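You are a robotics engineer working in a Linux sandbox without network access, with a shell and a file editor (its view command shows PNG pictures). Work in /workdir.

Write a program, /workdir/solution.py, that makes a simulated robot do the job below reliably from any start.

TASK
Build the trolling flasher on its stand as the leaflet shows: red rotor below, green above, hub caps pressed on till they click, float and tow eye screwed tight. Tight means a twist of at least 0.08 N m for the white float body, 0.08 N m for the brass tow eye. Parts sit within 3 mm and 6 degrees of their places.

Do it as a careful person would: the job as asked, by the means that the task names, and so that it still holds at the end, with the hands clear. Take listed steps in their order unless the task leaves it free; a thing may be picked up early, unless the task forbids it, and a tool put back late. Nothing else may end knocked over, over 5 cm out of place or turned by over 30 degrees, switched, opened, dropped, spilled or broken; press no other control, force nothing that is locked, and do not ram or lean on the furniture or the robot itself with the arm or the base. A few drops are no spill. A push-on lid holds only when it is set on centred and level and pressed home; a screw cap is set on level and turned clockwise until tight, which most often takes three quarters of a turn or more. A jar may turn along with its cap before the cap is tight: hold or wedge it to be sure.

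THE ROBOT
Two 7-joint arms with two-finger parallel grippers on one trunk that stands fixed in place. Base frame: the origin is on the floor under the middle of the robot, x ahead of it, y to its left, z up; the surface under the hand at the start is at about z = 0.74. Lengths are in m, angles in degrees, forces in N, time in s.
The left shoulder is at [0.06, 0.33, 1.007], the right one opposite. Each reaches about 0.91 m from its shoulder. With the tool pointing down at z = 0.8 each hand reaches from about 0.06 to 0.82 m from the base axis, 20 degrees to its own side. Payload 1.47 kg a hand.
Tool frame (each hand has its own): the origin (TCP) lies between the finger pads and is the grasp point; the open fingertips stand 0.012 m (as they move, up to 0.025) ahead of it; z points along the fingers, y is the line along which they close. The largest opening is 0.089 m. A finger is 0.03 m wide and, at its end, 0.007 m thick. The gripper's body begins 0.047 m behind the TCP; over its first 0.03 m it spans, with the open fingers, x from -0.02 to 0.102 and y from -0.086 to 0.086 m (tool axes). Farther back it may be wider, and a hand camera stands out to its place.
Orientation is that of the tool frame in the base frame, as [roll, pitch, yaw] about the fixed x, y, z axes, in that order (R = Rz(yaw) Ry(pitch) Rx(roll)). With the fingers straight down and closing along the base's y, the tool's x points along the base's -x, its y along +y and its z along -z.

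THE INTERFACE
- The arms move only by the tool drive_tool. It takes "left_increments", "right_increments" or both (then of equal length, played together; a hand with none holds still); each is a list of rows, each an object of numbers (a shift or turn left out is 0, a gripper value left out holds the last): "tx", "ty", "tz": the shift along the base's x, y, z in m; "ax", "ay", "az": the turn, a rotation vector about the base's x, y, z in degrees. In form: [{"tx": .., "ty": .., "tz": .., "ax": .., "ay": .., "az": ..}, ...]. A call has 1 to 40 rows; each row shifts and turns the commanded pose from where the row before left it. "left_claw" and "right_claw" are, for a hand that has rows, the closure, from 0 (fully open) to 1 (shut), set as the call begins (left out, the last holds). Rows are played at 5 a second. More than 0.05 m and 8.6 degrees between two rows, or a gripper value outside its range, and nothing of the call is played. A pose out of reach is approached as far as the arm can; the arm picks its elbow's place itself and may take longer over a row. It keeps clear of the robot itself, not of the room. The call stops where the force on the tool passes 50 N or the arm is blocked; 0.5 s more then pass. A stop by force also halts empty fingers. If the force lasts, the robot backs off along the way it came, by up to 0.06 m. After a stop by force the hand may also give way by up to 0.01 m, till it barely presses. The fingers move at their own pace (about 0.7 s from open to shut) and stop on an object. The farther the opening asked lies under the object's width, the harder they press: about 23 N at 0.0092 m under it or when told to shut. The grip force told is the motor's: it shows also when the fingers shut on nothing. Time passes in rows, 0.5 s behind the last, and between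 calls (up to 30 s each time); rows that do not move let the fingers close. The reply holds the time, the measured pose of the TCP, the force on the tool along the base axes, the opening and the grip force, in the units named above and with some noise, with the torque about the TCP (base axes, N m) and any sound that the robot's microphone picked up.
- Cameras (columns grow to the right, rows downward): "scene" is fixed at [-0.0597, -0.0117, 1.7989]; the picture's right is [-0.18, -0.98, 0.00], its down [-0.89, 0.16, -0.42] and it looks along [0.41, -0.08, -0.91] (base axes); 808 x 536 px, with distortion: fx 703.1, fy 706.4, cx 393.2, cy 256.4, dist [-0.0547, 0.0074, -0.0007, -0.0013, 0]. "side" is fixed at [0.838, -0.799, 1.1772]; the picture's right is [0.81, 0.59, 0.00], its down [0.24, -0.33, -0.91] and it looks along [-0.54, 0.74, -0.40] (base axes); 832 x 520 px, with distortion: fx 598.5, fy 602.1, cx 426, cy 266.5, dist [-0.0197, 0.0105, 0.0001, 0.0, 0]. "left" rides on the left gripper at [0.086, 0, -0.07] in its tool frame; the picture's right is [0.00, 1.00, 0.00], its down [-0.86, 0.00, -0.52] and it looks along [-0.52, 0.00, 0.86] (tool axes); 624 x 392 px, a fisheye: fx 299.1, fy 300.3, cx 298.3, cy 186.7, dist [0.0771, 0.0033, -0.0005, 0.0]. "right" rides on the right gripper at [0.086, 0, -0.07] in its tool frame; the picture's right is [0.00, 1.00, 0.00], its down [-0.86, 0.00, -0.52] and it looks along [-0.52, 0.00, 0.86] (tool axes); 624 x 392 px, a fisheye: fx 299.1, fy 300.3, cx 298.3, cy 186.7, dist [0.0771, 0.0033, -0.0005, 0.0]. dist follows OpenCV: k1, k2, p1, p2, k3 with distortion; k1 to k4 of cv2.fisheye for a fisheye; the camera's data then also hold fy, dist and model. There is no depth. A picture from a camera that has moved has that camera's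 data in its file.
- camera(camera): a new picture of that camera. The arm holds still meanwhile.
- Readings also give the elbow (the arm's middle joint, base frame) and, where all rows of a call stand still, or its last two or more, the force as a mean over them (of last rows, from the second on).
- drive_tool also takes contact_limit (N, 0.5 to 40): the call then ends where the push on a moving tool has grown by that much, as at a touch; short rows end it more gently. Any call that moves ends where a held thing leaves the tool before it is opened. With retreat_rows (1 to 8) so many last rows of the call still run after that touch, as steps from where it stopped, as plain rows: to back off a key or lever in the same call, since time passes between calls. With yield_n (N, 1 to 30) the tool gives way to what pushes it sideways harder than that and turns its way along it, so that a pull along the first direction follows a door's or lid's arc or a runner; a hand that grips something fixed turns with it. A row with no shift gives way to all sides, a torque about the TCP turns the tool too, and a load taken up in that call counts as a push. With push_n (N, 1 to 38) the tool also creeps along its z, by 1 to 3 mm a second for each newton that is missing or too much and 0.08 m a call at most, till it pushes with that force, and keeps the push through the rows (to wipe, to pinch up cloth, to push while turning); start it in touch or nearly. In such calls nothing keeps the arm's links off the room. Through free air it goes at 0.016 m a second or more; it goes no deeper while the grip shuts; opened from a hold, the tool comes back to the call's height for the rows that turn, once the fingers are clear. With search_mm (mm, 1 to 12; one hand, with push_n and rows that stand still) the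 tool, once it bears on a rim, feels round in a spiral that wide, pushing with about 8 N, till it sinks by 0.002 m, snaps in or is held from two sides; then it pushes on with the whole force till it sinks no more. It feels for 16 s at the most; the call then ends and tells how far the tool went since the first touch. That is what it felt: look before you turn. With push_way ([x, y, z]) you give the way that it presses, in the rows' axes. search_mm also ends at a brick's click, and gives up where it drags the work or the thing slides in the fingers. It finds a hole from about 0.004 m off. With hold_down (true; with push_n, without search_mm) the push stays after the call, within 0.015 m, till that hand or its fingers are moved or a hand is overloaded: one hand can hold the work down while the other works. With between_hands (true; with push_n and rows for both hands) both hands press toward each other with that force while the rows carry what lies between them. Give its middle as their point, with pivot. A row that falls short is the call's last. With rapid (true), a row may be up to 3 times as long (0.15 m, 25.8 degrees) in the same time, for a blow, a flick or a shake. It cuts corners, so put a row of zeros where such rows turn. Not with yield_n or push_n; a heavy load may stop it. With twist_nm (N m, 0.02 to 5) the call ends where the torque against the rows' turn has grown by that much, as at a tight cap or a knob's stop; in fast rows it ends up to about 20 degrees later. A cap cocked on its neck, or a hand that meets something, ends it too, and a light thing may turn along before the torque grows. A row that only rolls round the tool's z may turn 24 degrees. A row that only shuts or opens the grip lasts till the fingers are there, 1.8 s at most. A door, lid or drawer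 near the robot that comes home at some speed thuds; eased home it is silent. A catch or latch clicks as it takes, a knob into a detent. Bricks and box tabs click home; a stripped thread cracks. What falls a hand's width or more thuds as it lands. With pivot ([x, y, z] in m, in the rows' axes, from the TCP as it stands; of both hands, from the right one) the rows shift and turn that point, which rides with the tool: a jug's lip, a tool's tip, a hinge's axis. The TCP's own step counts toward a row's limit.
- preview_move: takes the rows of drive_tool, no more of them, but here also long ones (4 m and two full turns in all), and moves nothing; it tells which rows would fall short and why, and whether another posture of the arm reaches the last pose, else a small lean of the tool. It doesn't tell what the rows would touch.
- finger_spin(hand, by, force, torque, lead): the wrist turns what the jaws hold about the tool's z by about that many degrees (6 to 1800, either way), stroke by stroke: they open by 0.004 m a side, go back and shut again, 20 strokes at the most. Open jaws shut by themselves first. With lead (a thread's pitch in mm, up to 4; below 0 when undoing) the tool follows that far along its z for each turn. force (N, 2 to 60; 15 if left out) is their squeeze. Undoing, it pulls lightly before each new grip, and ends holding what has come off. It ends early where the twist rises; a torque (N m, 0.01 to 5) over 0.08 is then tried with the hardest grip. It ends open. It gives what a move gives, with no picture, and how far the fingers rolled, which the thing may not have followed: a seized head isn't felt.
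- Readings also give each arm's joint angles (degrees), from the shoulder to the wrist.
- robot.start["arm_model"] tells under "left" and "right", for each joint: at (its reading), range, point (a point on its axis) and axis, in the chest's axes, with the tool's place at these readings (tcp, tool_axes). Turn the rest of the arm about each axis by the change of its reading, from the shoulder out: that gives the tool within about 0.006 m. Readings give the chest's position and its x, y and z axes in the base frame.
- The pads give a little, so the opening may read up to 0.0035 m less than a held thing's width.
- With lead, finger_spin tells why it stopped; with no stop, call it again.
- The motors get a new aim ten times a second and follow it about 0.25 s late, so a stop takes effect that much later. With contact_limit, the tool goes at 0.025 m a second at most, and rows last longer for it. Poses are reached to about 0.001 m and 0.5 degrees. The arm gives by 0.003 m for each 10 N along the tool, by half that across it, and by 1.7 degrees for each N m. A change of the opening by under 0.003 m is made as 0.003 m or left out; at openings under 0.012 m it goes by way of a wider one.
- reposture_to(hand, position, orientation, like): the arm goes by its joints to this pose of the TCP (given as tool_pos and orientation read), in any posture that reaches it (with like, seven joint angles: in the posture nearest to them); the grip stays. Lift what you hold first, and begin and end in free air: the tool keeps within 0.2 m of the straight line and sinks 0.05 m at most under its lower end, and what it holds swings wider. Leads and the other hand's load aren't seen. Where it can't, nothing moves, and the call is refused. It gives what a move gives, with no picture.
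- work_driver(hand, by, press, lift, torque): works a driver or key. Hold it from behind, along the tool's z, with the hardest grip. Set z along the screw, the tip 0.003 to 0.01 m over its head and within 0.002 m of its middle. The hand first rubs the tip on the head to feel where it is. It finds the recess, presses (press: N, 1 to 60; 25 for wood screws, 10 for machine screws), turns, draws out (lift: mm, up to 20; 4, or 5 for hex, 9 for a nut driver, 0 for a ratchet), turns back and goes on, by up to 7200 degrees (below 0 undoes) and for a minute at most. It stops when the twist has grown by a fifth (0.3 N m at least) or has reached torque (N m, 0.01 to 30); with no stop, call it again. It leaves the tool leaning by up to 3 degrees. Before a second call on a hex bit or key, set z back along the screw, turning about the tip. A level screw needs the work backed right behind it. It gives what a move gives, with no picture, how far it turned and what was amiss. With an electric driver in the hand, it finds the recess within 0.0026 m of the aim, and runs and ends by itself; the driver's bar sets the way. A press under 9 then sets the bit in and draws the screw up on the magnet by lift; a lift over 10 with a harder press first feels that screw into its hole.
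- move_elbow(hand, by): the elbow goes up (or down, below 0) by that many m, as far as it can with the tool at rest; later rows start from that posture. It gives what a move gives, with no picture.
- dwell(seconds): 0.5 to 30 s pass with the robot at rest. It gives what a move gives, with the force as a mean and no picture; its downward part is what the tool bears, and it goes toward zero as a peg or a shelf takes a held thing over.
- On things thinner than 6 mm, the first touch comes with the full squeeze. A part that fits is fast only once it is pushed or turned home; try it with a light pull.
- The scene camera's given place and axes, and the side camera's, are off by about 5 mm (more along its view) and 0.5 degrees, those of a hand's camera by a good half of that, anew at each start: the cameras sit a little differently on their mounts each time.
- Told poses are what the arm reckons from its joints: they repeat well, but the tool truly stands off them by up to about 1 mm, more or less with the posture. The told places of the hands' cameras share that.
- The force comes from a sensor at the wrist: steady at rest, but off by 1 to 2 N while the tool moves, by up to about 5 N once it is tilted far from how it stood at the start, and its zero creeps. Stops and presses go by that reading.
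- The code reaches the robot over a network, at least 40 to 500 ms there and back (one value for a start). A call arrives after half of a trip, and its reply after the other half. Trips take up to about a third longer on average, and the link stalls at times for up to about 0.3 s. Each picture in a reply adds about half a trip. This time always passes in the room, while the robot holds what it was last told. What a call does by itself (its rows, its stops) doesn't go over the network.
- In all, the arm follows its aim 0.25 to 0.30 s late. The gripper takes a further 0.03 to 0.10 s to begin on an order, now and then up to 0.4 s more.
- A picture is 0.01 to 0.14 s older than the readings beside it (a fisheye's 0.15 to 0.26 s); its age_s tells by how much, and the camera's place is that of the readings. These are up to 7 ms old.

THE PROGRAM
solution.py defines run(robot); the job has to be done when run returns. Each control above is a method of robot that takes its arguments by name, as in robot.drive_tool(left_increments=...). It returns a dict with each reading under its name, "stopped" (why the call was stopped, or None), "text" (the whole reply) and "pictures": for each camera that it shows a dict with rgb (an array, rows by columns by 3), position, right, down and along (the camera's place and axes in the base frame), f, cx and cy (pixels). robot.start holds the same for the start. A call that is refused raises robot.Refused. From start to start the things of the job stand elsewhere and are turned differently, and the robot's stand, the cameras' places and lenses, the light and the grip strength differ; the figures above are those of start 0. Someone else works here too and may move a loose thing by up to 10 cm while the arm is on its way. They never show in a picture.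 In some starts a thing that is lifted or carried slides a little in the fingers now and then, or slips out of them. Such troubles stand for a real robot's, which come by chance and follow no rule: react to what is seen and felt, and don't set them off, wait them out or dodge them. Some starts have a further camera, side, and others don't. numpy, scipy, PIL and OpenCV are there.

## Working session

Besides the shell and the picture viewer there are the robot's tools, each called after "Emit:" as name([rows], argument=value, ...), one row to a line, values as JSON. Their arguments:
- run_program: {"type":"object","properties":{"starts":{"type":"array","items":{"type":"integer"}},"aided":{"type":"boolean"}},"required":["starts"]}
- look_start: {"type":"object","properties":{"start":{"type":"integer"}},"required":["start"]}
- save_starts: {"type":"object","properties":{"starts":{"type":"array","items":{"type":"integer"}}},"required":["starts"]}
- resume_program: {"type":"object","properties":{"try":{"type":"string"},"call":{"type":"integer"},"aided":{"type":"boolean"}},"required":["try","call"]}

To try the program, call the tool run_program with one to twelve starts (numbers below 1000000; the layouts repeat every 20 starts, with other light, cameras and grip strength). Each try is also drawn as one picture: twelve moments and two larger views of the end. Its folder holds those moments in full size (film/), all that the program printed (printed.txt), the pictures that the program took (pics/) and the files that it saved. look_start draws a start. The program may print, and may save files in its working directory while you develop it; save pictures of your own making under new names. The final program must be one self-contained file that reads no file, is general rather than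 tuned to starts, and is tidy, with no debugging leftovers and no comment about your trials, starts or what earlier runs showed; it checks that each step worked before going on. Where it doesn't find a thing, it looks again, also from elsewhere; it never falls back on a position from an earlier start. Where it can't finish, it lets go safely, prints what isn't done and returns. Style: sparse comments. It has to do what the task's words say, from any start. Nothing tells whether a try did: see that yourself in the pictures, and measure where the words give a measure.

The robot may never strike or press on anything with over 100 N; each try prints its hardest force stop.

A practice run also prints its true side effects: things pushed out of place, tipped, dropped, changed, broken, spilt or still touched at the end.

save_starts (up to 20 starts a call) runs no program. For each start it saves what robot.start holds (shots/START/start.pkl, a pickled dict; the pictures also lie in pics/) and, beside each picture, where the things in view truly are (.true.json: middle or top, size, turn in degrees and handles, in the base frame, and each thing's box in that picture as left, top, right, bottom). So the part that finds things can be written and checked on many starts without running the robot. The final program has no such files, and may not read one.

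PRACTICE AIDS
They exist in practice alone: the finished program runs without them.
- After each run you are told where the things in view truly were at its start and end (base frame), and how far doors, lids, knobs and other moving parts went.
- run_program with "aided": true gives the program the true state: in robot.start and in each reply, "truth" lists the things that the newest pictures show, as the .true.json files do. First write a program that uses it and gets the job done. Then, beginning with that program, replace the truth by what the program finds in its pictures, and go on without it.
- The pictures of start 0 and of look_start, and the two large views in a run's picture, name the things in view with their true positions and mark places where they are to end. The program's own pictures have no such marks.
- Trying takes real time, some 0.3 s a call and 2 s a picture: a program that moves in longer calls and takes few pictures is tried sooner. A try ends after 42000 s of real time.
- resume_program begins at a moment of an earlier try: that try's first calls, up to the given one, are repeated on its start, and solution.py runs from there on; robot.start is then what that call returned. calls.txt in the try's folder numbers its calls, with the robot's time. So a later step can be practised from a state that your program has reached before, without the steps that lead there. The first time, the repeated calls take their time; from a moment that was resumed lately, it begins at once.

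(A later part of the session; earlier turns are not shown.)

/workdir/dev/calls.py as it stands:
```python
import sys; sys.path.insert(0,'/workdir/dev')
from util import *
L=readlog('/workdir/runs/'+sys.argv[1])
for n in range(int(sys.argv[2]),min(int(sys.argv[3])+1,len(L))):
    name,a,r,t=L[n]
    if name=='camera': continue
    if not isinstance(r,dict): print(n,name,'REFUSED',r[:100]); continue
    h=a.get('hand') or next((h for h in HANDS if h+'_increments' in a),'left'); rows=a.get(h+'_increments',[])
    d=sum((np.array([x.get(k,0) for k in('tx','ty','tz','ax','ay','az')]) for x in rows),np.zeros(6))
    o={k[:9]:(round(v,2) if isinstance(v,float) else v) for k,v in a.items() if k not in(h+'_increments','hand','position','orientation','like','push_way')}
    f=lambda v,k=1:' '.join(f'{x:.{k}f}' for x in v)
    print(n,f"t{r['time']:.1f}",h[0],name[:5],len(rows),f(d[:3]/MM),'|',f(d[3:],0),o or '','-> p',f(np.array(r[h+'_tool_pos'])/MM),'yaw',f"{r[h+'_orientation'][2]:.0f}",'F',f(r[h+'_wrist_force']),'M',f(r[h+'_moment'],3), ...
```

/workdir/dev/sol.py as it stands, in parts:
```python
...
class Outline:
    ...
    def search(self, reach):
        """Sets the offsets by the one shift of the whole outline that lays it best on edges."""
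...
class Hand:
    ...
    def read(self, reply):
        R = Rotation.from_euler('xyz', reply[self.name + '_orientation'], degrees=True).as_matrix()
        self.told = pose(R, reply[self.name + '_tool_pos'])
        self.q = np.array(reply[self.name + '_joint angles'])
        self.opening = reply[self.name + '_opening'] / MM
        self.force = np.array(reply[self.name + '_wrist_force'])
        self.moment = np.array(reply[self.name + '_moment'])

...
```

```bash
cd /workdir && cat > dev/rv.sh <<'EOF'
#!/bin/bash
cd /workdir
for r in runs/$1*; do echo == ${r#runs/}; grep -E "SETBACK|pulled|way out|Traceback" $r/notes.txt | cut -c1-110 | sed 's/ c[0-9]*\]/]/'; echo -n "presses: "; grep -E "pressed|freed" $r/notes.txt | awk '{printf "%s %s %s; ", $4,$5,($NF=="snap"?"snap":"")}'; echo; echo -n "twists: "; awk '/stroke/{l=$0; s=1; next} /====|wrench|on tower|SETBACK/{if(s){split(l,a," "); printf "%s ",a[7]}; s=0} END{if(s){split(l,a," "); printf "%s ",a[7]}; print ""}' $r/notes.txt; echo -n "downs per descent: "; awk '/before descent/{if(n)printf "%d ",n; n=0} /\] down/{n++} END{print n}' $r/notes.txt; done
EOF
chmod +x dev/rv.sh; dev/rv.sh 015
```

```text
== 015_start100
[270 t459] pulled 90.0 0.1
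[275 t472] pulled 90.0 -2.6
[573 t1021] SETBACK Lost the eye slipped out of the fingers
[618 t1089] SETBACK Setback the eye had to be moved into the open
[651 t1150] pulled 90.0 -3.9
presses: freed 1.5 ; pressed 22 snap; freed 0.17 ; pressed 22 ; pressed 31 snap; 
twists: 0.04 0.14 0.13 
downs per descent: 1 1 1 1 1 1 1 1 2 1 1 1 1 1 1 1 1 1
== 015_start104
[199 t366] SETBACK Lost the fingers missed the red vane
[238 t449] SETBACK Lost the fingers missed the red vane
[379 t731] pulled 90.0 -0.2
[384 t745] pulled 90.0 -2.8
[685 t1359] pulled 90.0 0.4
[690 t1373] pulled 90.0 0.2
[695 t1386] pulled 90.0 0.4
[700 t1400] pulled 90.0 -3.5
presses: freed 1.17 ; pressed 22 snap; freed 2.48 ; pressed 22 snap; 
twists: 0.01 0.42 0.13 
downs per descent: 1 1 1 1 1 1 1 1 2 1 1 1 1 1 1 1 1 4
== 015_start107
[208 t328] SETBACK Setback the red vane had to be moved into the open
[311 t496] pulled 90.0 -3.0
[369 t625] SETBACK Lost the bead is not where it was
[648 t1086] pulled 90.0 -3.6
presses: freed 2.01 ; pressed 22 snap; pressed 22 snap; 
twists: 0.02 0.18 0.15 
downs per descent: 1 6 1 1 1 1 1 1 1 1 1 1 1 1 1 1 1 1
== 015_start113
[197 t289] SETBACK Lost the red vane slipped out of the fingers
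[246 t369] SETBACK Setback the red vane had to be moved into the open
[347 t526] pulled 90.0 -2.5
[665 t1036] SETBACK Setback the eye had to be moved into the open
[672 t1047] SETBACK Lost the eye has been moved
[728 t1135] pulled 90.0 -3.5
presses: freed 1.11 ; pressed 22 snap; freed 1.88 ; pressed 22 snap; 
twists: 0.03 0.16 0.14 
downs per descent: 1 3 1 1 6 1 1 1 1 1 1 1 1 1 1 1 11 1
== 015_start119
[240 t458] pulled 90.0 -2.3
[450 t888] SETBACK Setback the green vane had to be moved into the open
[462 t911] SETBACK Lost the fingers missed the green vane
[547 t1072] SETBACK Setback the green vane had to be moved into the open
[686 t1354] pulled 90.0 -3.9
presses: freed 0.8 ; pressed 22 snap; pressed 22 snap; 
twists: 0.04 0.13 0.14 
downs per descent: 1 1 2 1 1 1 1 1 1 1 1 1 1 1 1 1 1 1
```

```bash
cd /workdir && grep -E "^start|Not done|is built|^Assert|Error" tmp/all_trouble.txt | sed 's/  scatter.*//; s/  slide.*//' | cut -c1-40 | paste - - | awk '{printf "%s | ", $0}'; echo; grep -E "Not done" tmp/all_trouble.txt | sed 's/.*(/(/'; sort -k3,3 -k5,5n tmp/mc_c.txt | awk '{print $3,$5,$7,$8,$9,$10,$11,$12}' | tr -d "[],'" | paste - - | column -t -s$'\t'
```

```text
start 0 	The flasher is built. | start 1   HIT 66 left rows -2.1	The flasher is built. | start 2 	Not done: red vane, red cap, float, bead | start 3 	Not done: green vane, green cap, bead, e | start 4 	The flasher is built. | start 5 	The flasher is built. | start 6 	The flasher is built. | start 7 	The flasher is built. | start 8 	Not done: bead, eye (there is no bead to | start 9 	The flasher is built. | start 10 	Not done: green vane, green cap, bead, e | start 11 	The flasher is built. | start 12 	The flasher is built. | start 13 	Not done: red vane, red cap, float, bead | start 14 	The flasher is built.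 | start 15 	The flasher is built. | start 16 	Not done: green vane, green cap, bead, e | start 17 	The flasher is built. | start 18 	The flasher is built. | start 19 	The flasher is built. | 
(there is no red vane to be had)
(there is no green vane to be had)
(there is no bead to be had)
(the green vane is not where it was)
(the red vane has been moved)
(there is no green vane to be had)bash: column: command not found
```

```bash
cd /workdir && awk '/wrench/{f=1} f{print; n++} n>16{exit}' runs/015_start104/notes.txt | cut -c1-170; grep -h heard runs/015_*/notes.txt | awk '{$1=$2=$3="";print}' | sort | uniq -c; sort -k3,3 -k5,5n tmp/mc_c.txt | awk '{print $3,$5,$7,$8,$9,$10,$11,$12}' | tr -d "[],'" | sed 's/None/-/g' | paste - - - 
```

```text
[421 t852 c115] wrench right 0.46 [24.12 39.76 0.98 75.82 12.31 91.66 23.98] [ 17.61 19.79 1.75 110.13 33.95 60.14 60.98]
[425 t861 c116] last look [-0.08 0.93 0.96] 1.24 0.9 0.77
[427 t867 c116] at grasp [-0.05 0.02 -0.53] [-0.6 0. 0.8] gape 4.5
[428 t868 c116] shut 29.7 of 30 [-0.4 0.1 0.9] 27.9
[430 t871 c116] stopped right stopped in row 3 (right hand): the torque grew by the amount asked; the commanded pose is now the measured one [-0.3 0.1 1.3] [ 0.09 -0.05 -
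[430 t871 c116] stroke 5 -24.25 -0.11 [-0.3 0.1 1.3] 29.7 [515.8 -59.17 873.77]
[431 t873 c116] stroke 5 -19.25 0.06 [-1.6 -1.3 6.8] 29.7 [515.9 -59.57 873.77]
[432 t874 c116] stroke 5 -14.25 0.11 [-1.1 -1.4 6.4] 29.7 [515.7 -60.77 873.67]
[433 t876 c116] stroke 5 -9.25 0.13 [-1. -1. 6.8] 29.7 [515.6 -61.77 873.77]
[434 t878 c116] stroke 5 -4.25 0.42 [-1.8 -2.3 6.7] 29.7 [515.5 -62.67 873.57]
[437 t882 c116] ======== step 9 bead []
[442 t891 c118] examined bead flat 288.94 moved [ 0.36 0.51 -0.18] tilt 0.02 0.02 0.94 0.55
[442 t891 c121] plan 1.97 left width 14.8 q 1.53 lean 0.02 set model
[444 t899 c121] last look [-0.25 -0.66 0.58] 0.01 0.94 0.74
[446 t904 c121] at grasp [-0.04 0.31 0.01] [-0.4 -0.2 0.5] gape 4.5
[447 t906 c121] shut 14.9 of 14.8 [-0.5 -0.2 0.7] 28.0
[448 t907 c121] ======== step 9 bead ['left']
     10    heard snap
      1    heard thud
bead 37 25 - 4 - - -	bead 38 -170 - 4 - - -	bead 41 -141 - 17 - move -
bead 43 1 - 12 - - -	bead 49 -103 - 22 - - -	bead 72 14 - 4 - - -
bead 74 -54 move 48   	bead 77 -28 - 4 - - rough	bead 92 -101 move 27   
cap 43 -24 - 4 - - -	cap 49 -83 - 7 - - -	cap 50 80 - 6 - - -
cap 51 -172 - 7 move move -	cap 58 -10 - 11 - - -	cap 58 -24 - 11 - move move
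cap 63 78 - 12 - - move	cap 63 -31 - 13 move move move	cap 88 -20 - 4 - move -
cap 88 26 - 5 move move move	eye 51 -135 - 7 move move -	eye 52 65 - 4 - - -
eye 63 -82 move 5   	eye 66 36 move 6   	eye 77 -24 move 7   
eye 91 -31 - 4 - - -	hub 56 51 move 19   	hub 59 99 move 12   
hub 61 -111 move 20   	hub 68 -173 move 10   	hub 71 -177 move 12   
hub 91 176 move 7   	vane 32 -97 - 2 - - -	vane 40 56 - 9 move - -
vane 42 -155 - 9 - - -	vane 48 14 - 14 - - move	vane 52 89 - 14 - move -
vane 52 101 - 14 - - -	vane 58 -106 - 14 - - -	vane 58 175 move 3   
vane 60 -146 move 3   	vane 61 -132 - 19 - move -	vane 62 -64 - 13 - - -
vane 65 21 - 10 move move -	vane 65 -83 - 15 - - -	vane 67 119 - 14 - - -
vane 69 104 move 2   	vane 71 115 move 3   	vane 72 130 - 21 move move move
vane 73 -6 - 12 - - -	vane 75 24 - 14 - - -	vane 81 37 - 8 - rough rough
vane 82 -5 - 10 rough - -	vane 89 66 move 3   	vane 90 -154 move 3   
```

```bash
cd /workdir && python dev/calls.py 015_start104 428 437; for r in runs/01[345]*; do echo -n "${r#runs/}: "; awk '/\] wrench/{printf " | W "} /pulled/{printf " | P "} /stroke/{ if ($7>0.035 || $7<-0.05) printf "%s@%d ", $7,$6}' $r/notes.txt; echo; done
```

```text
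428 t868.0 r drive 1 0.0 0.0 0.0 | 0 0 0 {'right_cla': 1.0} -> p 516.6 -58.8 873.8 yaw -2 F -0.4 0.1 0.9 M -0.040 -0.080 0.050 o 29.7 
429 t869.6 r drive 3 0.0 0.0 0.0 | 0 0 0  -> p 516.6 -58.8 873.8 yaw -2 F -0.6 0.0 0.9 M -0.040 -0.090 0.050 o 29.7 
430 t871.0 r drive 14 -4.9 -8.6 -0.9 | 0 0 -60 {'twist_nm': 0.07} -> p 516.6 -59.9 873.7 yaw -8 F -0.3 0.1 1.3 M 0.090 -0.050 -0.060 o 29.7 STOP
431 t872.8 r drive 4 -0.2 -0.8 -2.9 | 0 0 -5  -> p 516.7 -60.3 873.7 yaw -12 F -1.6 -1.3 6.8 M -0.040 0.040 0.130 o 29.7 
432 t874.5 r drive 4 -0.2 -0.8 0.0 | 0 -0 -5  -> p 516.5 -61.5 873.6 yaw -17 F -1.1 -1.4 6.4 M -0.070 0.070 0.180 o 29.7 
433 t876.3 r drive 4 -0.3 -0.8 0.0 | 0 0 -5  -> p 516.4 -62.5 873.7 yaw -22 F -1.0 -1.0 6.8 M -0.040 0.030 0.190 o 29.7 
434 t878.0 r drive 4 -0.4 -0.8 0.0 | -0 0 -5  -> p 516.3 -63.4 873.5 yaw -26 F -1.8 -2.3 6.7 M -0.060 -0.010 0.500 o 29.7 
435 t879.8 r drive 1 0.0 0.0 0.0 | 0 0 0 {'right_cla': 0.55} -> p 516.2 -63.5 873.4 yaw -26 F -0.4 -0.3 0.5 M -0.030 -0.050 0.020 o 39.6 
436 t881.0 r drive 1 0.0 0.0 20.0 | 0 0 0  -> p 515.5 -63.4 890.5 yaw -27 F -0.1 -0.2 0.6 M -0.050 -0.010 0.030 o 39.6 
437 t882.4 r drive 2 22.3 -11.7 43.2 | 0 0 0  -> p 538.2 -74.7 934.0 yaw -27 F -0.1 0.1 0.3 M -0.070 0.000 0.060 o 39.6 
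013_start2: 
013_start5:  | P  | W -0.13@-16 0.12@-11 0.14@-6  | P  | P  | P -0.06@-17 0.11@-12 0.14@-7 
013_start8:  | P  | W 0.14@-16  | P 
014_start101:  | P  | W 0.12@-18 0.12@-13 0.17@-8  | P 0.04@90 -0.08@-14 0.11@-9 0.14@-4 
014_start102:  | P  | W 0.21@-12  | P -0.11@-13 0.11@-8 0.14@-3 
014_start108:  | P  | W -0.06@-20 0.14@-15  | P  | P  | P  | P  | P  | W -0.11@-26 0.12@-21 0.14@-16 
015_start100:  | P  | P 0.04@90 0.04@90  | W -0.1@-20 0.1@-15 0.11@-10 0.14@-5  | P -0.12@-11 0.11@-6 0.13@-1 
015_start104:  | P  | P  | W -0.11@-24 0.06@-19 0.11@-14 0.13@-9 0.42@-4  | P  | P  | P  | P -0.07@39 0.11@44 0.13@49 
015_start107:  | P  | W 0.08@-23 0.08@-18 0.18@-13  | P 0.04@90 0.04@90 0.05@-10 0.15@-5 
015_start113:  | P  | W -0.06@-22 0.11@-17 0.16@-12  | P 0.1@-9 0.14@-4 
015_start119:  | P 0.04@90  | W 0.13@-13  | P -0.11@-14 0.12@-9 0.14@-4 
```

```bash
cd /workdir && cat > tmp/p1.py <<'EOF'
import re,glob,sys
for d in sorted(glob.glob('runs/'+sys.argv[1]+'*')):
    L=open(d+'/notes.txt').read().split('\n'); idx=[i for i,l in enumerate(L) if 'before descent' in l]
    for i in idx:
        downs=[]; j=i+1
        while j<len(L) and not re.search('on tower|====',L[j]):
            if '] down' in L[j]: downs.append(re.findall(r'\[(.*?)\]',L[j])[1])
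            j+=1
        if len(downs)>int(sys.argv[2]):
            step=next(l for l in L[i::-1] if '====' in l)
            print(d[5:],step[:60]); 
            for l in L[i-4:i+1]:
                if re.search(r'\] (sight|grip|before)',l): print('    ',l[:150])
            print('     downs',' | '.join(downs)); print('    ',L[j][:120])
EOF
python tmp/p1.py 015 1
```

```text
015_start100 [259 t436 c67] ======== step 8 float ['left']
     [265 t446 c68] sight [ 0.71 -1.76 -0.62] [ 0.02 0.15 -0.21] apart [0.51 2.18 1.33] 0.97 0.62
     [265 t446 c69] grip left [ 1.74 -0.21 0.32] [-0.57 -1.8 -0. ] judge 0.82 0.72 opening 4.9
     [266 t450 c69] before descent [-0.21 0.15 10.68] entry 6.3 lean 1.96 -0.5
     downs -0.37 -0.45 6.69 | 0.12 0.44 3.58
     [312 t571 c70] on tower float [1.46 0.65 0.05] [ 0.15 -0.14 0.08] 0.92 0.68
015_start104 [366 t700 c111] ======== step 8 float ['left']
     [374 t715 c113] sight [ 0.66 -1.06 0.7 ] [ 0.1 -0.06 0.22] apart [0.72 1.81 0.86] 0.96 0.61
     [374 t715 c114] grip left [ 0.96 -0.13 -0.27] [-0.37 0.7 0. ] judge 0.83 0.73 opening 5.0
     [375 t721 c114] before descent [ 0.98 0.28 10.82] entry 6.3 lean 0.71 0.1
     downs 0.96 0.18 6.12 | -0.37 -0.45 3.42
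     [421 t852 c115] on tower float [-0.83 -1.46 0.05] [-0.43 0.05 -3.48] 0.91 0.7
015_start104 [673 t1331 c162] ======== step 17 eye ['left']
     [680 t1343 c165] sight [-1.56 -1.03 -0.07] [ 0.12 -0.63 -1.82] apart [2.95 0.24 2.21] 0.95 0.55
     [680 t1343 c165] grip left [ 1.11 -0.28 1.96] [-0.33 -6.2 0.45] judge 0.65 0.56 opening 4.0
     [681 t1349 c165] before descent [-0.04 -0.16 11.11] entry 6.5 lean 6.15 0.0
     downs 0.56 0.2 7.03 |  0.28 -0.63 6.94 |  2.47 -0.55 7.13 | -1.37 0.66 5.91
     [739 t1518 c167] on tower eye [-1. 1.53 0.57] [ 0.91 -1.29 126.91] 0.77 0.7
015_start107 [62 t111 c35] ======== step 1 bead ['left']
     [69 t122 c36] sight [ 0.42 -0.92 0.53] [-0.64 -0.57 -0.57] apart [0.91 0.88 0.05] 0.89 0.61
     [69 t122 c36] grip left [ 0.64 0.4 -0.27] [-0.03 -8.64 -0. ] judge 0.93 0.5 opening 13.9
     [70 t124 c36] before descent [ 0.34 -0.82 59.16] entry 55.0 lean 8.04 -0.1
     downs -0.36 -0.56 55.35 |  0.6 1.1 55.29 | -0.81 0.31 55.16 |  1.02 -0.56 55.37 | -0.06 2.22 55.19 | -1.06 -1.08 49.25
     [85 t144 c36] on tower bead [0.4 0. 0.36] [ 0.16 -1.44 6.49] 0.89 0.74
015_start113 [63 t105 c35] ======== step 1 bead ['left']
     [69 t114 c36] sight [ 0.54 -0.17 0.11] [ 0.12 -0.31 0.13] apart [0.74 1.21 1.44] 0.78 0.71
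     [69 t114 c36] grip left [ 1.41 0.44 -1.94] [-0.29 1.18 0. ] judge 0.93 0.57 opening 14.4
     [70 t117 c36] before descent [-0.18 0.26 58.97] entry 55.0 lean 0.95 0.1
     downs  0.2 -0.24 55.86 |  0.11 0.66 56.16 |  1.06 -1.36 50.06
     [79 t128 c36] on tower bead [ 0.09 -0.06 0.55] [ 1.16 -0.03 1.06] 0.88 0.76
015_start113 [141 t214 c47] ======== step 4 red vane ['left']
     [146 t220 c47] sight [-2.77 -0.41 0.49] [0.18 0.59 0.04] apart [3.23 1.32 1.77] 0.96 0.71
     [146 t220 c47] grip left [ 0.5 -0.12 -0.9 ] [-1.5 -0.15 0.65] judge 0.84 0.61 opening 12.0
     [147 t221 c48] before descent [ 0.35 -0.6 13.91] entry 10.0 lean 19.34 -0.5
     downs -0.05 0.73 8.52 | 0.9 0.09 8.41 | -0.36 1.86 8.52 | -1.99 -1.07 8.53 | 1.71 1.06 8.6  | -2.59 1.48 -0.45
     [162 t241 c48] on tower red vane [-0.78 1.82 -0.28] [-0.12 0.57 0.21] 0.95 0.7
015_start113 [614 t954 c124] ======== step 16 bead ['right']
     [618 t958 c125] sight [-0.18 0.44 1.88] [ 0.09 0.08 -1.9 ] apart [-0.93 -0.38 -1.98] 0.95 0.68
     [618 t958 c125] grip right [-1.81 0.02 1.06] [ 0.45 -0.7 -0. ] judge 0.83 0.53 opening 14.9
     [619 t960 c125] before descent [-0.2 -0.42 24.19] entry 20.1 lean 0.86 -0.4
     downs -0.36 -0.68 17.59 |  0.42 -0.25 17.49 | -1.67 0.26 17.69 |  0.41 -1.78 17.69 |  0.23 1.09 17.29 | -2.25 -1.49 17.39 |  1.64 -0.78 17.39 | -2.25 2.12 17.29 | -0.86 -3.52 17.49 |  1.46 1.82 17.19 | -3.33 0.18 -2.1 
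     [644 t999 c125] on tower bead [0.46 0.5 0.59] [-1.8 -0.9 -0.65] 0.95 0.63
015_start119 [86 t173 c42] ======== step 2 red hub ['left']
     [91 t182 c43] sight [ 0.33 1.39 -0.17] [-0.81 -0.19 1.65] apart [0.45 0.95 0.32] 0.79 0.63
     [91 t182 c43] grip left [ 0.76 -0.01 0.53] [0.31 0.38 0.02] judge 0.93 0.71 opening 14.5
     [92 t185 c43] before descent [-0.18 -0.17 47.06] entry 43.0 lean 0.14 -0.1
     downs -0.15 0.42 43.16 |  0.23 -0.25 37.16
     [99 t195 c43] on tower red hub [-0.18 0.31 0.74] [-0.27 0.58 13.15] 0.97 0.76
```

```bash
cd /workdir; ls; ls src dev; wc -l src/*; ls runs | tail -12
```

```text
dev
old
pics
runs
shots
solution.py
src
start0
tmp
dev:
aimall.sh
aims.py
aimsum.py
base.py
build.sh
calls.py
devtools.py
dims.py
e1.py
e2.py
e3.py
e4.py
e5.py
e6.py
logwrap.py
mk.sh
mock.py
mont.py
nt.sh
qs.py
rel.py
rv.sh
slides.py
sol.py
stats.py
sub.py
util.py

src:
a_geom.py
b_shape.py
c_parts.py
d_view.py
e_fit.py
f_find.py
g_room.py
h_arm.py
i_hand.py
j_plan.py
k_tower.py
l_job.py
   108 src/a_geom.py
    93 src/b_shape.py
    91 src/c_parts.py
   208 src/d_view.py
    65 src/e_fit.py
   247 src/f_find.py
   137 src/g_room.py
   108 src/h_arm.py
   401 src/i_hand.py
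   346 src/j_plan.py
   101 src/k_tower.py
   700 src/l_job.py
  2605 total
012_start7
013_start2
013_start5
013_start8
014_start101
014_start102
014_start108
015_start100
015_start104
015_start107
015_start113
015_start119
```

```bash
cd /workdir; cat src/i_hand.py
```

```text
OPEN = 88.9
STILL = [{}]
# The twist (N m) from which a screwed part is tight.
TIGHT = 0.08


class Setback(Exception):
    """Something went wrong that another attempt may mend."""


class Lost(Setback):
    """Things no longer lie where they were seen."""


class Blocked(Setback):
    """An arm finds no way from where it is."""


def line(A, B, step, degrees=6.0):
    far, turned_by = gap(A, B)
    count = max(1, math.ceil(max(far / step, turned_by / degrees) - 1e-6))
    return [between(A, B, (k + 1) / count) for k in range(count)]


def backed(T, distance):
    return shifted(T, -distance * T[:3, 2])


class Hand:
    """One arm with its gripper and camera. Openings are in mm."""

    def __init__(self, rig, name, chain):
        self.rig, self.name, self.chain = rig, name, chain
        self.side = 1 if name == 'left' else -1
        self.mount, self.cast, self.bias = MOUNT, 0.0, np.zeros(3)
        self.held = self.grip = self.width = self.sets = self.sent = None
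        self.tried = []

    def read(self, reply):
        R = Rotation.from_euler('xyz', reply[self.name + '_orientation'], degrees=True).as_matrix()
        self.told = pose(R, reply[self.name + '_tool_pos'])
        self.q = np.array(reply[self.name + '_joint angles'])
        self.opening = reply[self.name + '_opening'] / MM
        self.force = np.array(reply[self.name + '_wrist_force'])
        self.moment = np.array(reply[self.name + '_moment'])

    @property
    def T(self):
        """The tool's pose, as its camera's data have it."""
        return shifted(self.told, self.bias)

    @property
    def order(self):
        """The pose that the arm has been told to keep. Rows count from here."""
        return shifted(self.sent, self.bias)

    @property
    def other(self):
        return self.rig.hands[OTHER[self.name]]

    @property
    def load(self):
        """The held part, as a list of (shape, pose in the tool frame)."""
        return [(self.held.shape, self.grip)] if self.held else []

    def stance(self, T=None, q=None, opening=None):
        return Stance(self.chain, self.T if T is None else T, self.q if q is None else q,
                      self.opening if opening is None else opening, self.load)

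    def call(self, name, path, **arguments):
        """Makes a call that moves along the path. Returns why it was stopped, if it was."""
        stopped = self.rig.call(name, **arguments)['stopped'] or ''
        if stopped: note('stopped', self.name, stopped[:150], self.force, self.moment)
        if "row's line" in stopped:
            fine = path[:1] + [S for A, B in itertools.pairwise(path) for S in line(A, B, 0.3 * MM, 0.3)]
            self.sent = shifted(min(fine, key=lambda S: np.dot(gap(S, self.T), (1 / MM, 1))), -self.bias)
        else:
            self.sent = self.told if stopped or 'push_n' in arguments else shifted(path[-1], -self.bias)
        for hand in (self, self.other):
            if hand.held and (hand.opening < min(hand.width / 3, 1) or hand is self and 'left the' in stopped):
                kind, hand.held = hand.held, None
                raise Lost(f'the {kind.name} slipped out of the fingers')
        return stopped

    def drive(self, poses, opening=None, rest=0, **options):
        """Goes through the poses. Returns why it was stopped, if it was."""
        poses = [self.order, *poses]
        rows = [dict(zip(('tx', 'ty', 'tz', 'ax', 'ay', 'az'), np.r_[B[:3, 3] - A[:3, 3], turn_of(B @ inv(A))].tolist()))
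                for A, B in itertools.pairwise(poses)] + STILL * rest
        poses += poses[-1:] * rest
        if opening is not None:
            options[self.name + '_claw'] = float(np.clip(1 - opening / OPEN, 0, 1))
        for k in range(0, len(rows), 40):
            stopped = self.call('drive_tool', poses[k:k + 41], **{self.name + '_increments': rows[k:k + 40]}, **options)
            if stopped:
                return stopped
        return ''

    def feel(self, goal, step, limit):
        """A straight move that ends at a touch. Tells whether there was one."""
        return bool(self.drive(line(self.order, goal, step), contact_limit=limit))

    def glide(self, goal):
        """A straight move through free air."""
        for leeway in (0.002, 0.006):
            if self.drive(line(self.order, goal, 0.025, 8)):
                break
            if gap(self.T, goal)[0] < leeway:
                return
            note('glide off', (self.T[:3, 3] - goal[:3, 3]) / MM, self.force)
            self.sent = self.told
        raise Lost(f'the {self.name} arm was held up')

    def jaws(self, opening):
        self.drive([], opening, rest=1)

    def let_go(self, opening=None):
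        self.held = None
        self.jaws(opening or max(self.width, self.opening) + 2 * LEEWAY)

    @contextlib.contextmanager
    def leaving(self, opening, way):
        """Whatever happens within, the part stays where it is, and the hand opens and draws back."""
        self.held = None
        try:
            yield
        finally:
            self.jaws(opening)
            self.glide(shifted(self.order, way))

    def reposture(self, T, q):
        """Goes to the posture by the joints. Where the robot declines, rows take it along the same way."""
        angles = Rotation.from_matrix(T[:3, :3]).as_euler('xyz', degrees=True).tolist()
        for share in (0.25, 0.33, 0.5, 1):
            try:
                stopped = self.call('reposture_to', [T], hand=self.name, position=(T[:3, 3] - self.bias).tolist(),
                                    orientation=angles, like=q.tolist())
                break
            except self.rig.robot.Refused:
                note('reposture refused', share, self.q, q)
                steps = np.linspace(self.q, self.q + share * (q - self.q), 8)
                poses = self.chain.forward(steps)[0]
                poses[:, :3, 3] += self.order[:3, 3] - poses[0, :3, 3]
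                stopped = self.drive([S for A, B in itertools.pairwise(poses) for S in line(A, B, 0.025, 7)])
                if stopped:
                    break
        if np.abs(self.q - q).max() > 12: note('posture off', self.q, q)
        if stopped or gap(self.T, T)[0] > 0.01:
            self.sent = self.told
            raise Setback(f'the {self.name} arm was held up')

    def look(self):
        view = View(self.rig.robot.camera(camera=self.name)['pictures'][self.name], self.cast)
        view.tool = view.T @ inv(MOUNT)
        self.bias = view.tool[:3, 3] - self.told[:3, 3]
        view.T = view.tool @ self.mount
        view.hands = gripper(view.tool, self.opening + 0.8)[:2] + gripper(self.other.T, self.other.opening + 0.8)
        return view

    def tune(self, views):
        """Learns the camera's place and colours from some of its views with open fingers, and corrects these."""
        self.mount, self.cast = calibrate(views, self.opening + 0.8), colour_cast([view.rgb for view in views])
        for view in views:
            view.T, view.cast = view.tool @ self.mount, self.cast
        return views


class Turning:
    """A hand that turns the part between its fingers about its axis. Angles count clockwise from mid-stroke."""

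    def __init__(self, hand, part, middle=0):
        self.hand, self.centre, self.axis = hand, part[:3, 3], part[:3, 2]
        hand.drive([], rest=3)
        self.middle, self.idle = turned(hand.T, turn(self.axis * -middle), self.centre), self.twist

    @property
    def reached(self):
        return -turn_of(self.hand.order @ inv(self.middle)) @ self.axis

    @property
    def twist(self):
        return (self.hand.moment + np.cross(self.hand.T[:3, 3] - self.centre, self.hand.force)) @ self.axis

    def to(self, goal, step, sunk=0.0, **options):
        angles = np.linspace(self.reached, goal, math.ceil(abs(goal - self.reached) / step) + 1)[1:]
        poses = [shifted(turned(self.middle, turn(self.axis * -a), self.centre), self.axis * -sunk) for a in angles]
        return self.hand.drive(poses, **options)

    def regrip(self, start, opening):
        hand = self.hand
        hand.jaws(opening)
        hand.sent = hand.told
        upright = angle(hand.T[:3, 2], -self.axis) < 10
        if self.to(start, 22.5 if upright else 8, rest=3, rapid=upright):
            raise Setback(f'the {hand.name} arm was held up')
        self.idle = self.twist
        hand.jaws(0)
        if abs(hand.opening - hand.width) > 2.5:
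            raise Lost('the fingers missed the part to be turned')

    def screw(self, span, opening, turns, deeper=0.0):
        """Turns stroke by stroke, slowly once it is stiff, with new grips that lie deeper. Tells whether it became tight."""
        twist, stiff, stopped = 0, 0, False
        for _ in range(round(turns * 360 / span) + 40):
            if self.reached > span / 2 - 1:
                turns -= span / 360
                if turns < 0:
                    break
                self.middle, deeper = shifted(self.middle, self.axis * -deeper), 0
                self.regrip(-span / 2, opening)
            if stopped or twist > 0.045:
                stopped = self.to(min(self.reached + 5, span / 2), 6, 0.003, rest=3)
            else:
                stopped = self.to(span / 2, 8.4 if span > 90 else 6, 0.0015, rest=3, twist_nm=0.075)
            twist = self.twist - self.idle
            stiff += twist > 0.045
            note('stroke', turns, self.reached, twist, self.hand.force, self.hand.opening, self.hand.T[:3, 3] / MM)
            if twist > 1.6 * TIGHT or stiff > 12:
                break
        return twist > 1.2 * TIGHT


class Rig:
    def __init__(self, robot):
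        self.robot, start = robot, robot.start
        chest = pose(Rotation.from_matrix(np.array(start['chest axes']).T).as_matrix(), start['chest position'])
        self.hands = {name: Hand(self, name, Chain(start['arm_model'][name], chest)) for name in HANDS}
        self.sounds = ''
        for hand in self.hands.values():
            hand.read(start)
            hand.sent = hand.told

    def call(self, name, **arguments):
        self.reply = reply = getattr(self.robot, name)(**arguments)
        self.sounds += str(reply.get('heard', ''))
        if 'heard' in reply: note('heard', reply['heard'])
        for hand in self.hands.values():
            hand.read(reply)
        return reply


# --------------------------------------------------------- keeping clear

# Straight moves by which a hand gets into free air: back along its fingers, out to its own side, and up.
WAYS_OUT = np.array([(0, 0, 0), (0, 0, 3), (4, 0, 0), (0, 0, 7), (9, 0, 0), (0, 7, 2), (0, 0, 12), (8, 0, 8), (3, 13, 5),
                     (0, 0, 18)]) / 100
BALL_SIDES = unit([[0, 0, -1], [0.87, 0, -0.5], [0, 1, -0.1], [0.7, 0.7, -0.2], [0, -1, -0.3]])


def apart(these, those, reach):
    """Least distance between two lists of (shape, pose), up to `reach`."""
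    if not those:
        return reach
    middles, radii = np.array([apply(T, s.middle) for s, T in those]), np.array([s.radius for s, _ in those])
    for shape, T in these:
        back = inv(T)
        outside = np.linalg.norm(np.maximum(np.abs(apply(back, middles) - shape.middle) - shape.half, 0), axis=1)
        for k in np.flatnonzero(outside < radii + reach):
            other, S = those[k][0], back @ those[k][1]
            reach = other.nearest(apply(inv(S), shape.vertices), shape.nearest(apply(S, other.cloud), reach))
    return reach


class Stance:
    """The room that an arm takes up, with its gripper and what that holds."""

    def __init__(self, chain, T, q, opening, load=()):
        self.bodies = gripper(T, opening) + [(shape, T @ grip) for shape, grip in load]
        self.balls = chain.balls(q)


class Space:
    """What a hand has to keep clear of: the room, some bodies, and stances of the other arm."""

    def __init__(self, room, bodies, others=()):
        self.room, self.bodies, self.others = room, bodies, others

    def of_points(self, points, reach=0.004):
        flat = points.reshape(-1, 3)
        d, low, high = self.room.distance(flat), flat.min(0), flat.max(0)
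        for shape, T in self.bodies:
            middle = apply(T, shape.middle)
            if norm(middle - np.clip(middle, low, high)) < shape.radius + reach:
                local = apply(inv(T), flat)
                near = (np.abs(local - shape.middle) < shape.half + reach).all(1)
                d[near] = np.minimum(d[near], shape.distance(local[near]))
        return d.reshape(points.shape[:-1])

    def of_bodies(self, bodies, reach):
        for shape, T in bodies:
            reach = min(reach, self.room.distance(apply(T, shape.cloud)).min())
        return apart(bodies, self.bodies, reach) if reach > -MM else reach

    def tall(self):
        points = np.vstack([np.empty((0, 3))] + [apply(T, shape.cloud[::6]) for shape, T in self.bodies])
        return points[points[:, 2] > TABLE + 0.06]

    def of_arms(self, stance, reach):
        points = stance.balls[ARM_BALLS, None] + (BALL_RADII[ARM_BALLS, None, None] + 0.01) * BALL_SIDES
        reach = min(reach, self.room.above(points).min())
        reach = (cdist(self.tall, stance.balls[:10]) - BALL_RADII[:10]).min(initial=reach)
        for other in self.others:
            gaps = cdist(stance.balls, other.balls) - BALL_RADII[:, None] - BALL_RADII
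            reach = min(reach, gaps[ARM_BALLS[:, None] | ARM_BALLS].min())
        return reach

    def from_others(self, stance, reach):
        reach = self.of_arms(stance, reach)
        for other in self.others:
            reach = apart(stance.bodies, other.bodies, reach + 0.006) - 0.006 if reach > -MM else reach
        return reach

    def clearance(self, stance, reach=0.012):
        reach = self.from_others(stance, reach)
        return self.of_bodies(stance.bodies, reach) if reach > -MM else reach

    def open_spots(self):
        """The places on the table or a tray, one for each hand, with the most level room round them."""
        middle = self.room.stand[:3, 3]
        spots = middle + box(np.arange(-0.25, 0.1, 0.015), np.arange(-0.45, 0.46, 0.015), (0, 0.012))
        spots = spots[(spots[:, 0] > 0.28) & (np.abs(spots[:, 1] - middle[1]) > 0.13)]
        level, room = np.ones(len(spots), bool), -0.06 * np.linalg.norm(spots - middle, axis=1)
        for radius in np.arange(0.01, 0.085, 0.01):
            ring = spots[level, None] + lathe((radius, 0.006), sides=20)
            level[level] = ((np.abs(self.of_points(ring, 0.007) - 0.006) < MM) & self.room.allows(ring)).all(1)
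            room += 0.01 * level
            if not level.any():
                break
        return [spots[np.where((spots[:, 1] > middle[1]) == left, room, -1).argmax()] for left in (True, False)]

    def way_out(self, hand):
        """The roomiest way, aside and then up, for a hand that is hemmed in."""
        best, found = -np.inf, []
        if self.clearance(hand.stance(), 0.03) < 0.025:
            for far, yaw in [(0, 0), *itertools.product((0.03, 0.06, 0.1), range(0, 360, 30))]:
                aside = shifted(hand.T, far * turn(Z * yaw) @ X)
                above, room = shifted(aside, Z * 0.07), 0.008
                if hand.chain.goes_on(hand.q, aside) and hand.chain.goes_on(hand.q, above):
                    for T in line(hand.T, aside, 0.01) + line(aside, above, 0.01):
                        room = self.clearance(hand.stance(T), room) if room > best else room
                    if room > best + 0.3 * MM:
                        best, found = room, [aside, above]
        return found

    def route(self, hand, goal, roundabout=False):
        """Legs to the goal: (pose, None) for a straight move, (pose, joint angles) for a move by the joints.

        A roundabout way leads through one more posture, which is sought at random.
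        """
        ends = hand.T, goal
        ways = np.array([[shifted(backed(T, back), [0, out * hand.side, up]) for back, out, up in WAYS_OUT] for T in ends])
        qs, costs = (a.reshape(2, len(WAYS_OUT), -1) for a in hand.chain.solve(ways.reshape(-1, 4, 4)))
        usable = np.isfinite(costs[..., 0]) & (np.abs(qs - qs[:, :1]).max(2) < 60)
        if not usable[1, 0]:
            return None
        qs[0], usable[0, 0] = hand.q + qs[0] - qs[0, 0], True
        margins = [self.clearance(hand.stance(T, q)) for T, q in zip(ends, qs[:, 0])]
        if margins[1] < MM:
            return None

        def straight(P, Q, q, margin):
            return all(self.clearance(hand.stance(T, q)) > margin for T in line(P, Q, 0.012))

        @functools.cache
        def leads_out(end, k):
            return (self.clearance(hand.stance(ways[end, k], qs[end, k])) > 0.01
                    and straight(ends[end], ways[end, k], qs[end, k], min(margins[end], 0.005) - MM))

        def swung(qa, qb):
            count = int(np.abs((qb - qa) * [1, 1, 1, 1, 0.6, 0.6, 0.4]).max() / 2.5) + 3
            steps = np.linspace(qa, qb, count)
            poses = hand.chain.forward(steps)[0]
            points = poses[:, :3, 3]
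            stray = np.linalg.norm(points - np.linspace(points[0], points[-1], count), axis=1).max()
            if stray > 0.18 or points[:, 2].min() < points[[0, -1], 2].min() - 0.04:
                return False
            order = np.argsort(np.arange(1, count - 1) * 0.618 % 1) + 1
            return all(self.clearance(hand.stance(poses[k], steps[k])) > 0.009 for k in order)

        far, turned_by = gap(*ends)
        if far < 0.3 * MM and turned_by < 0.3:
            return []
        if (far < 0.08 and turned_by < 30 and np.abs(hand.q - qs[1, 0]).max() < 45 and not locks(hand.q, qs[1, 0])
                and straight(*ends, qs[1, 0], min(margins) - 2 * MM)):
            return [(goal, None)]
        detours = np.linalg.norm(WAYS_OUT, axis=1) + WAYS_OUT.any(1) * (0.06 + locks(qs, qs[:, :1]))
        pairs = sorted(itertools.product(*map(np.flatnonzero, usable)), key=lambda k: detours[0, k[0]] + detours[1, k[1]])
        pairs = ((a, b) for a, b in pairs if leads_out(0, a) and leads_out(1, b))
        rng = np.random.default_rng(0)
        for a, b in itertools.islice(itertools.cycle(pairs), 800) if roundabout else pairs:
            swings = [(ways[1, b], qs[1, b])]
            if roundabout:
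                via = qs[0, a] + rng.random() * (qs[1, b] - qs[0, a]) + rng.normal(size=7) * [22, 20, 0, 22, 25, 22, 30]
                via = np.clip(via, *(hand.chain.range + [15, -15]).T)
                swings.insert(0, (hand.chain.forward(via[None])[0][0], via))
                if via[3] < 40 or self.clearance(hand.stance(*swings[0]), 0.025) < 0.02:
                    continue
            if all(swung(qa, qb) for qa, qb in itertools.pairwise([qs[0, a]] + [q for _, q in swings])):
                return [(ways[0, a], None)] * bool(a) + swings + [(goal, None)] * bool(b)
        return None
```

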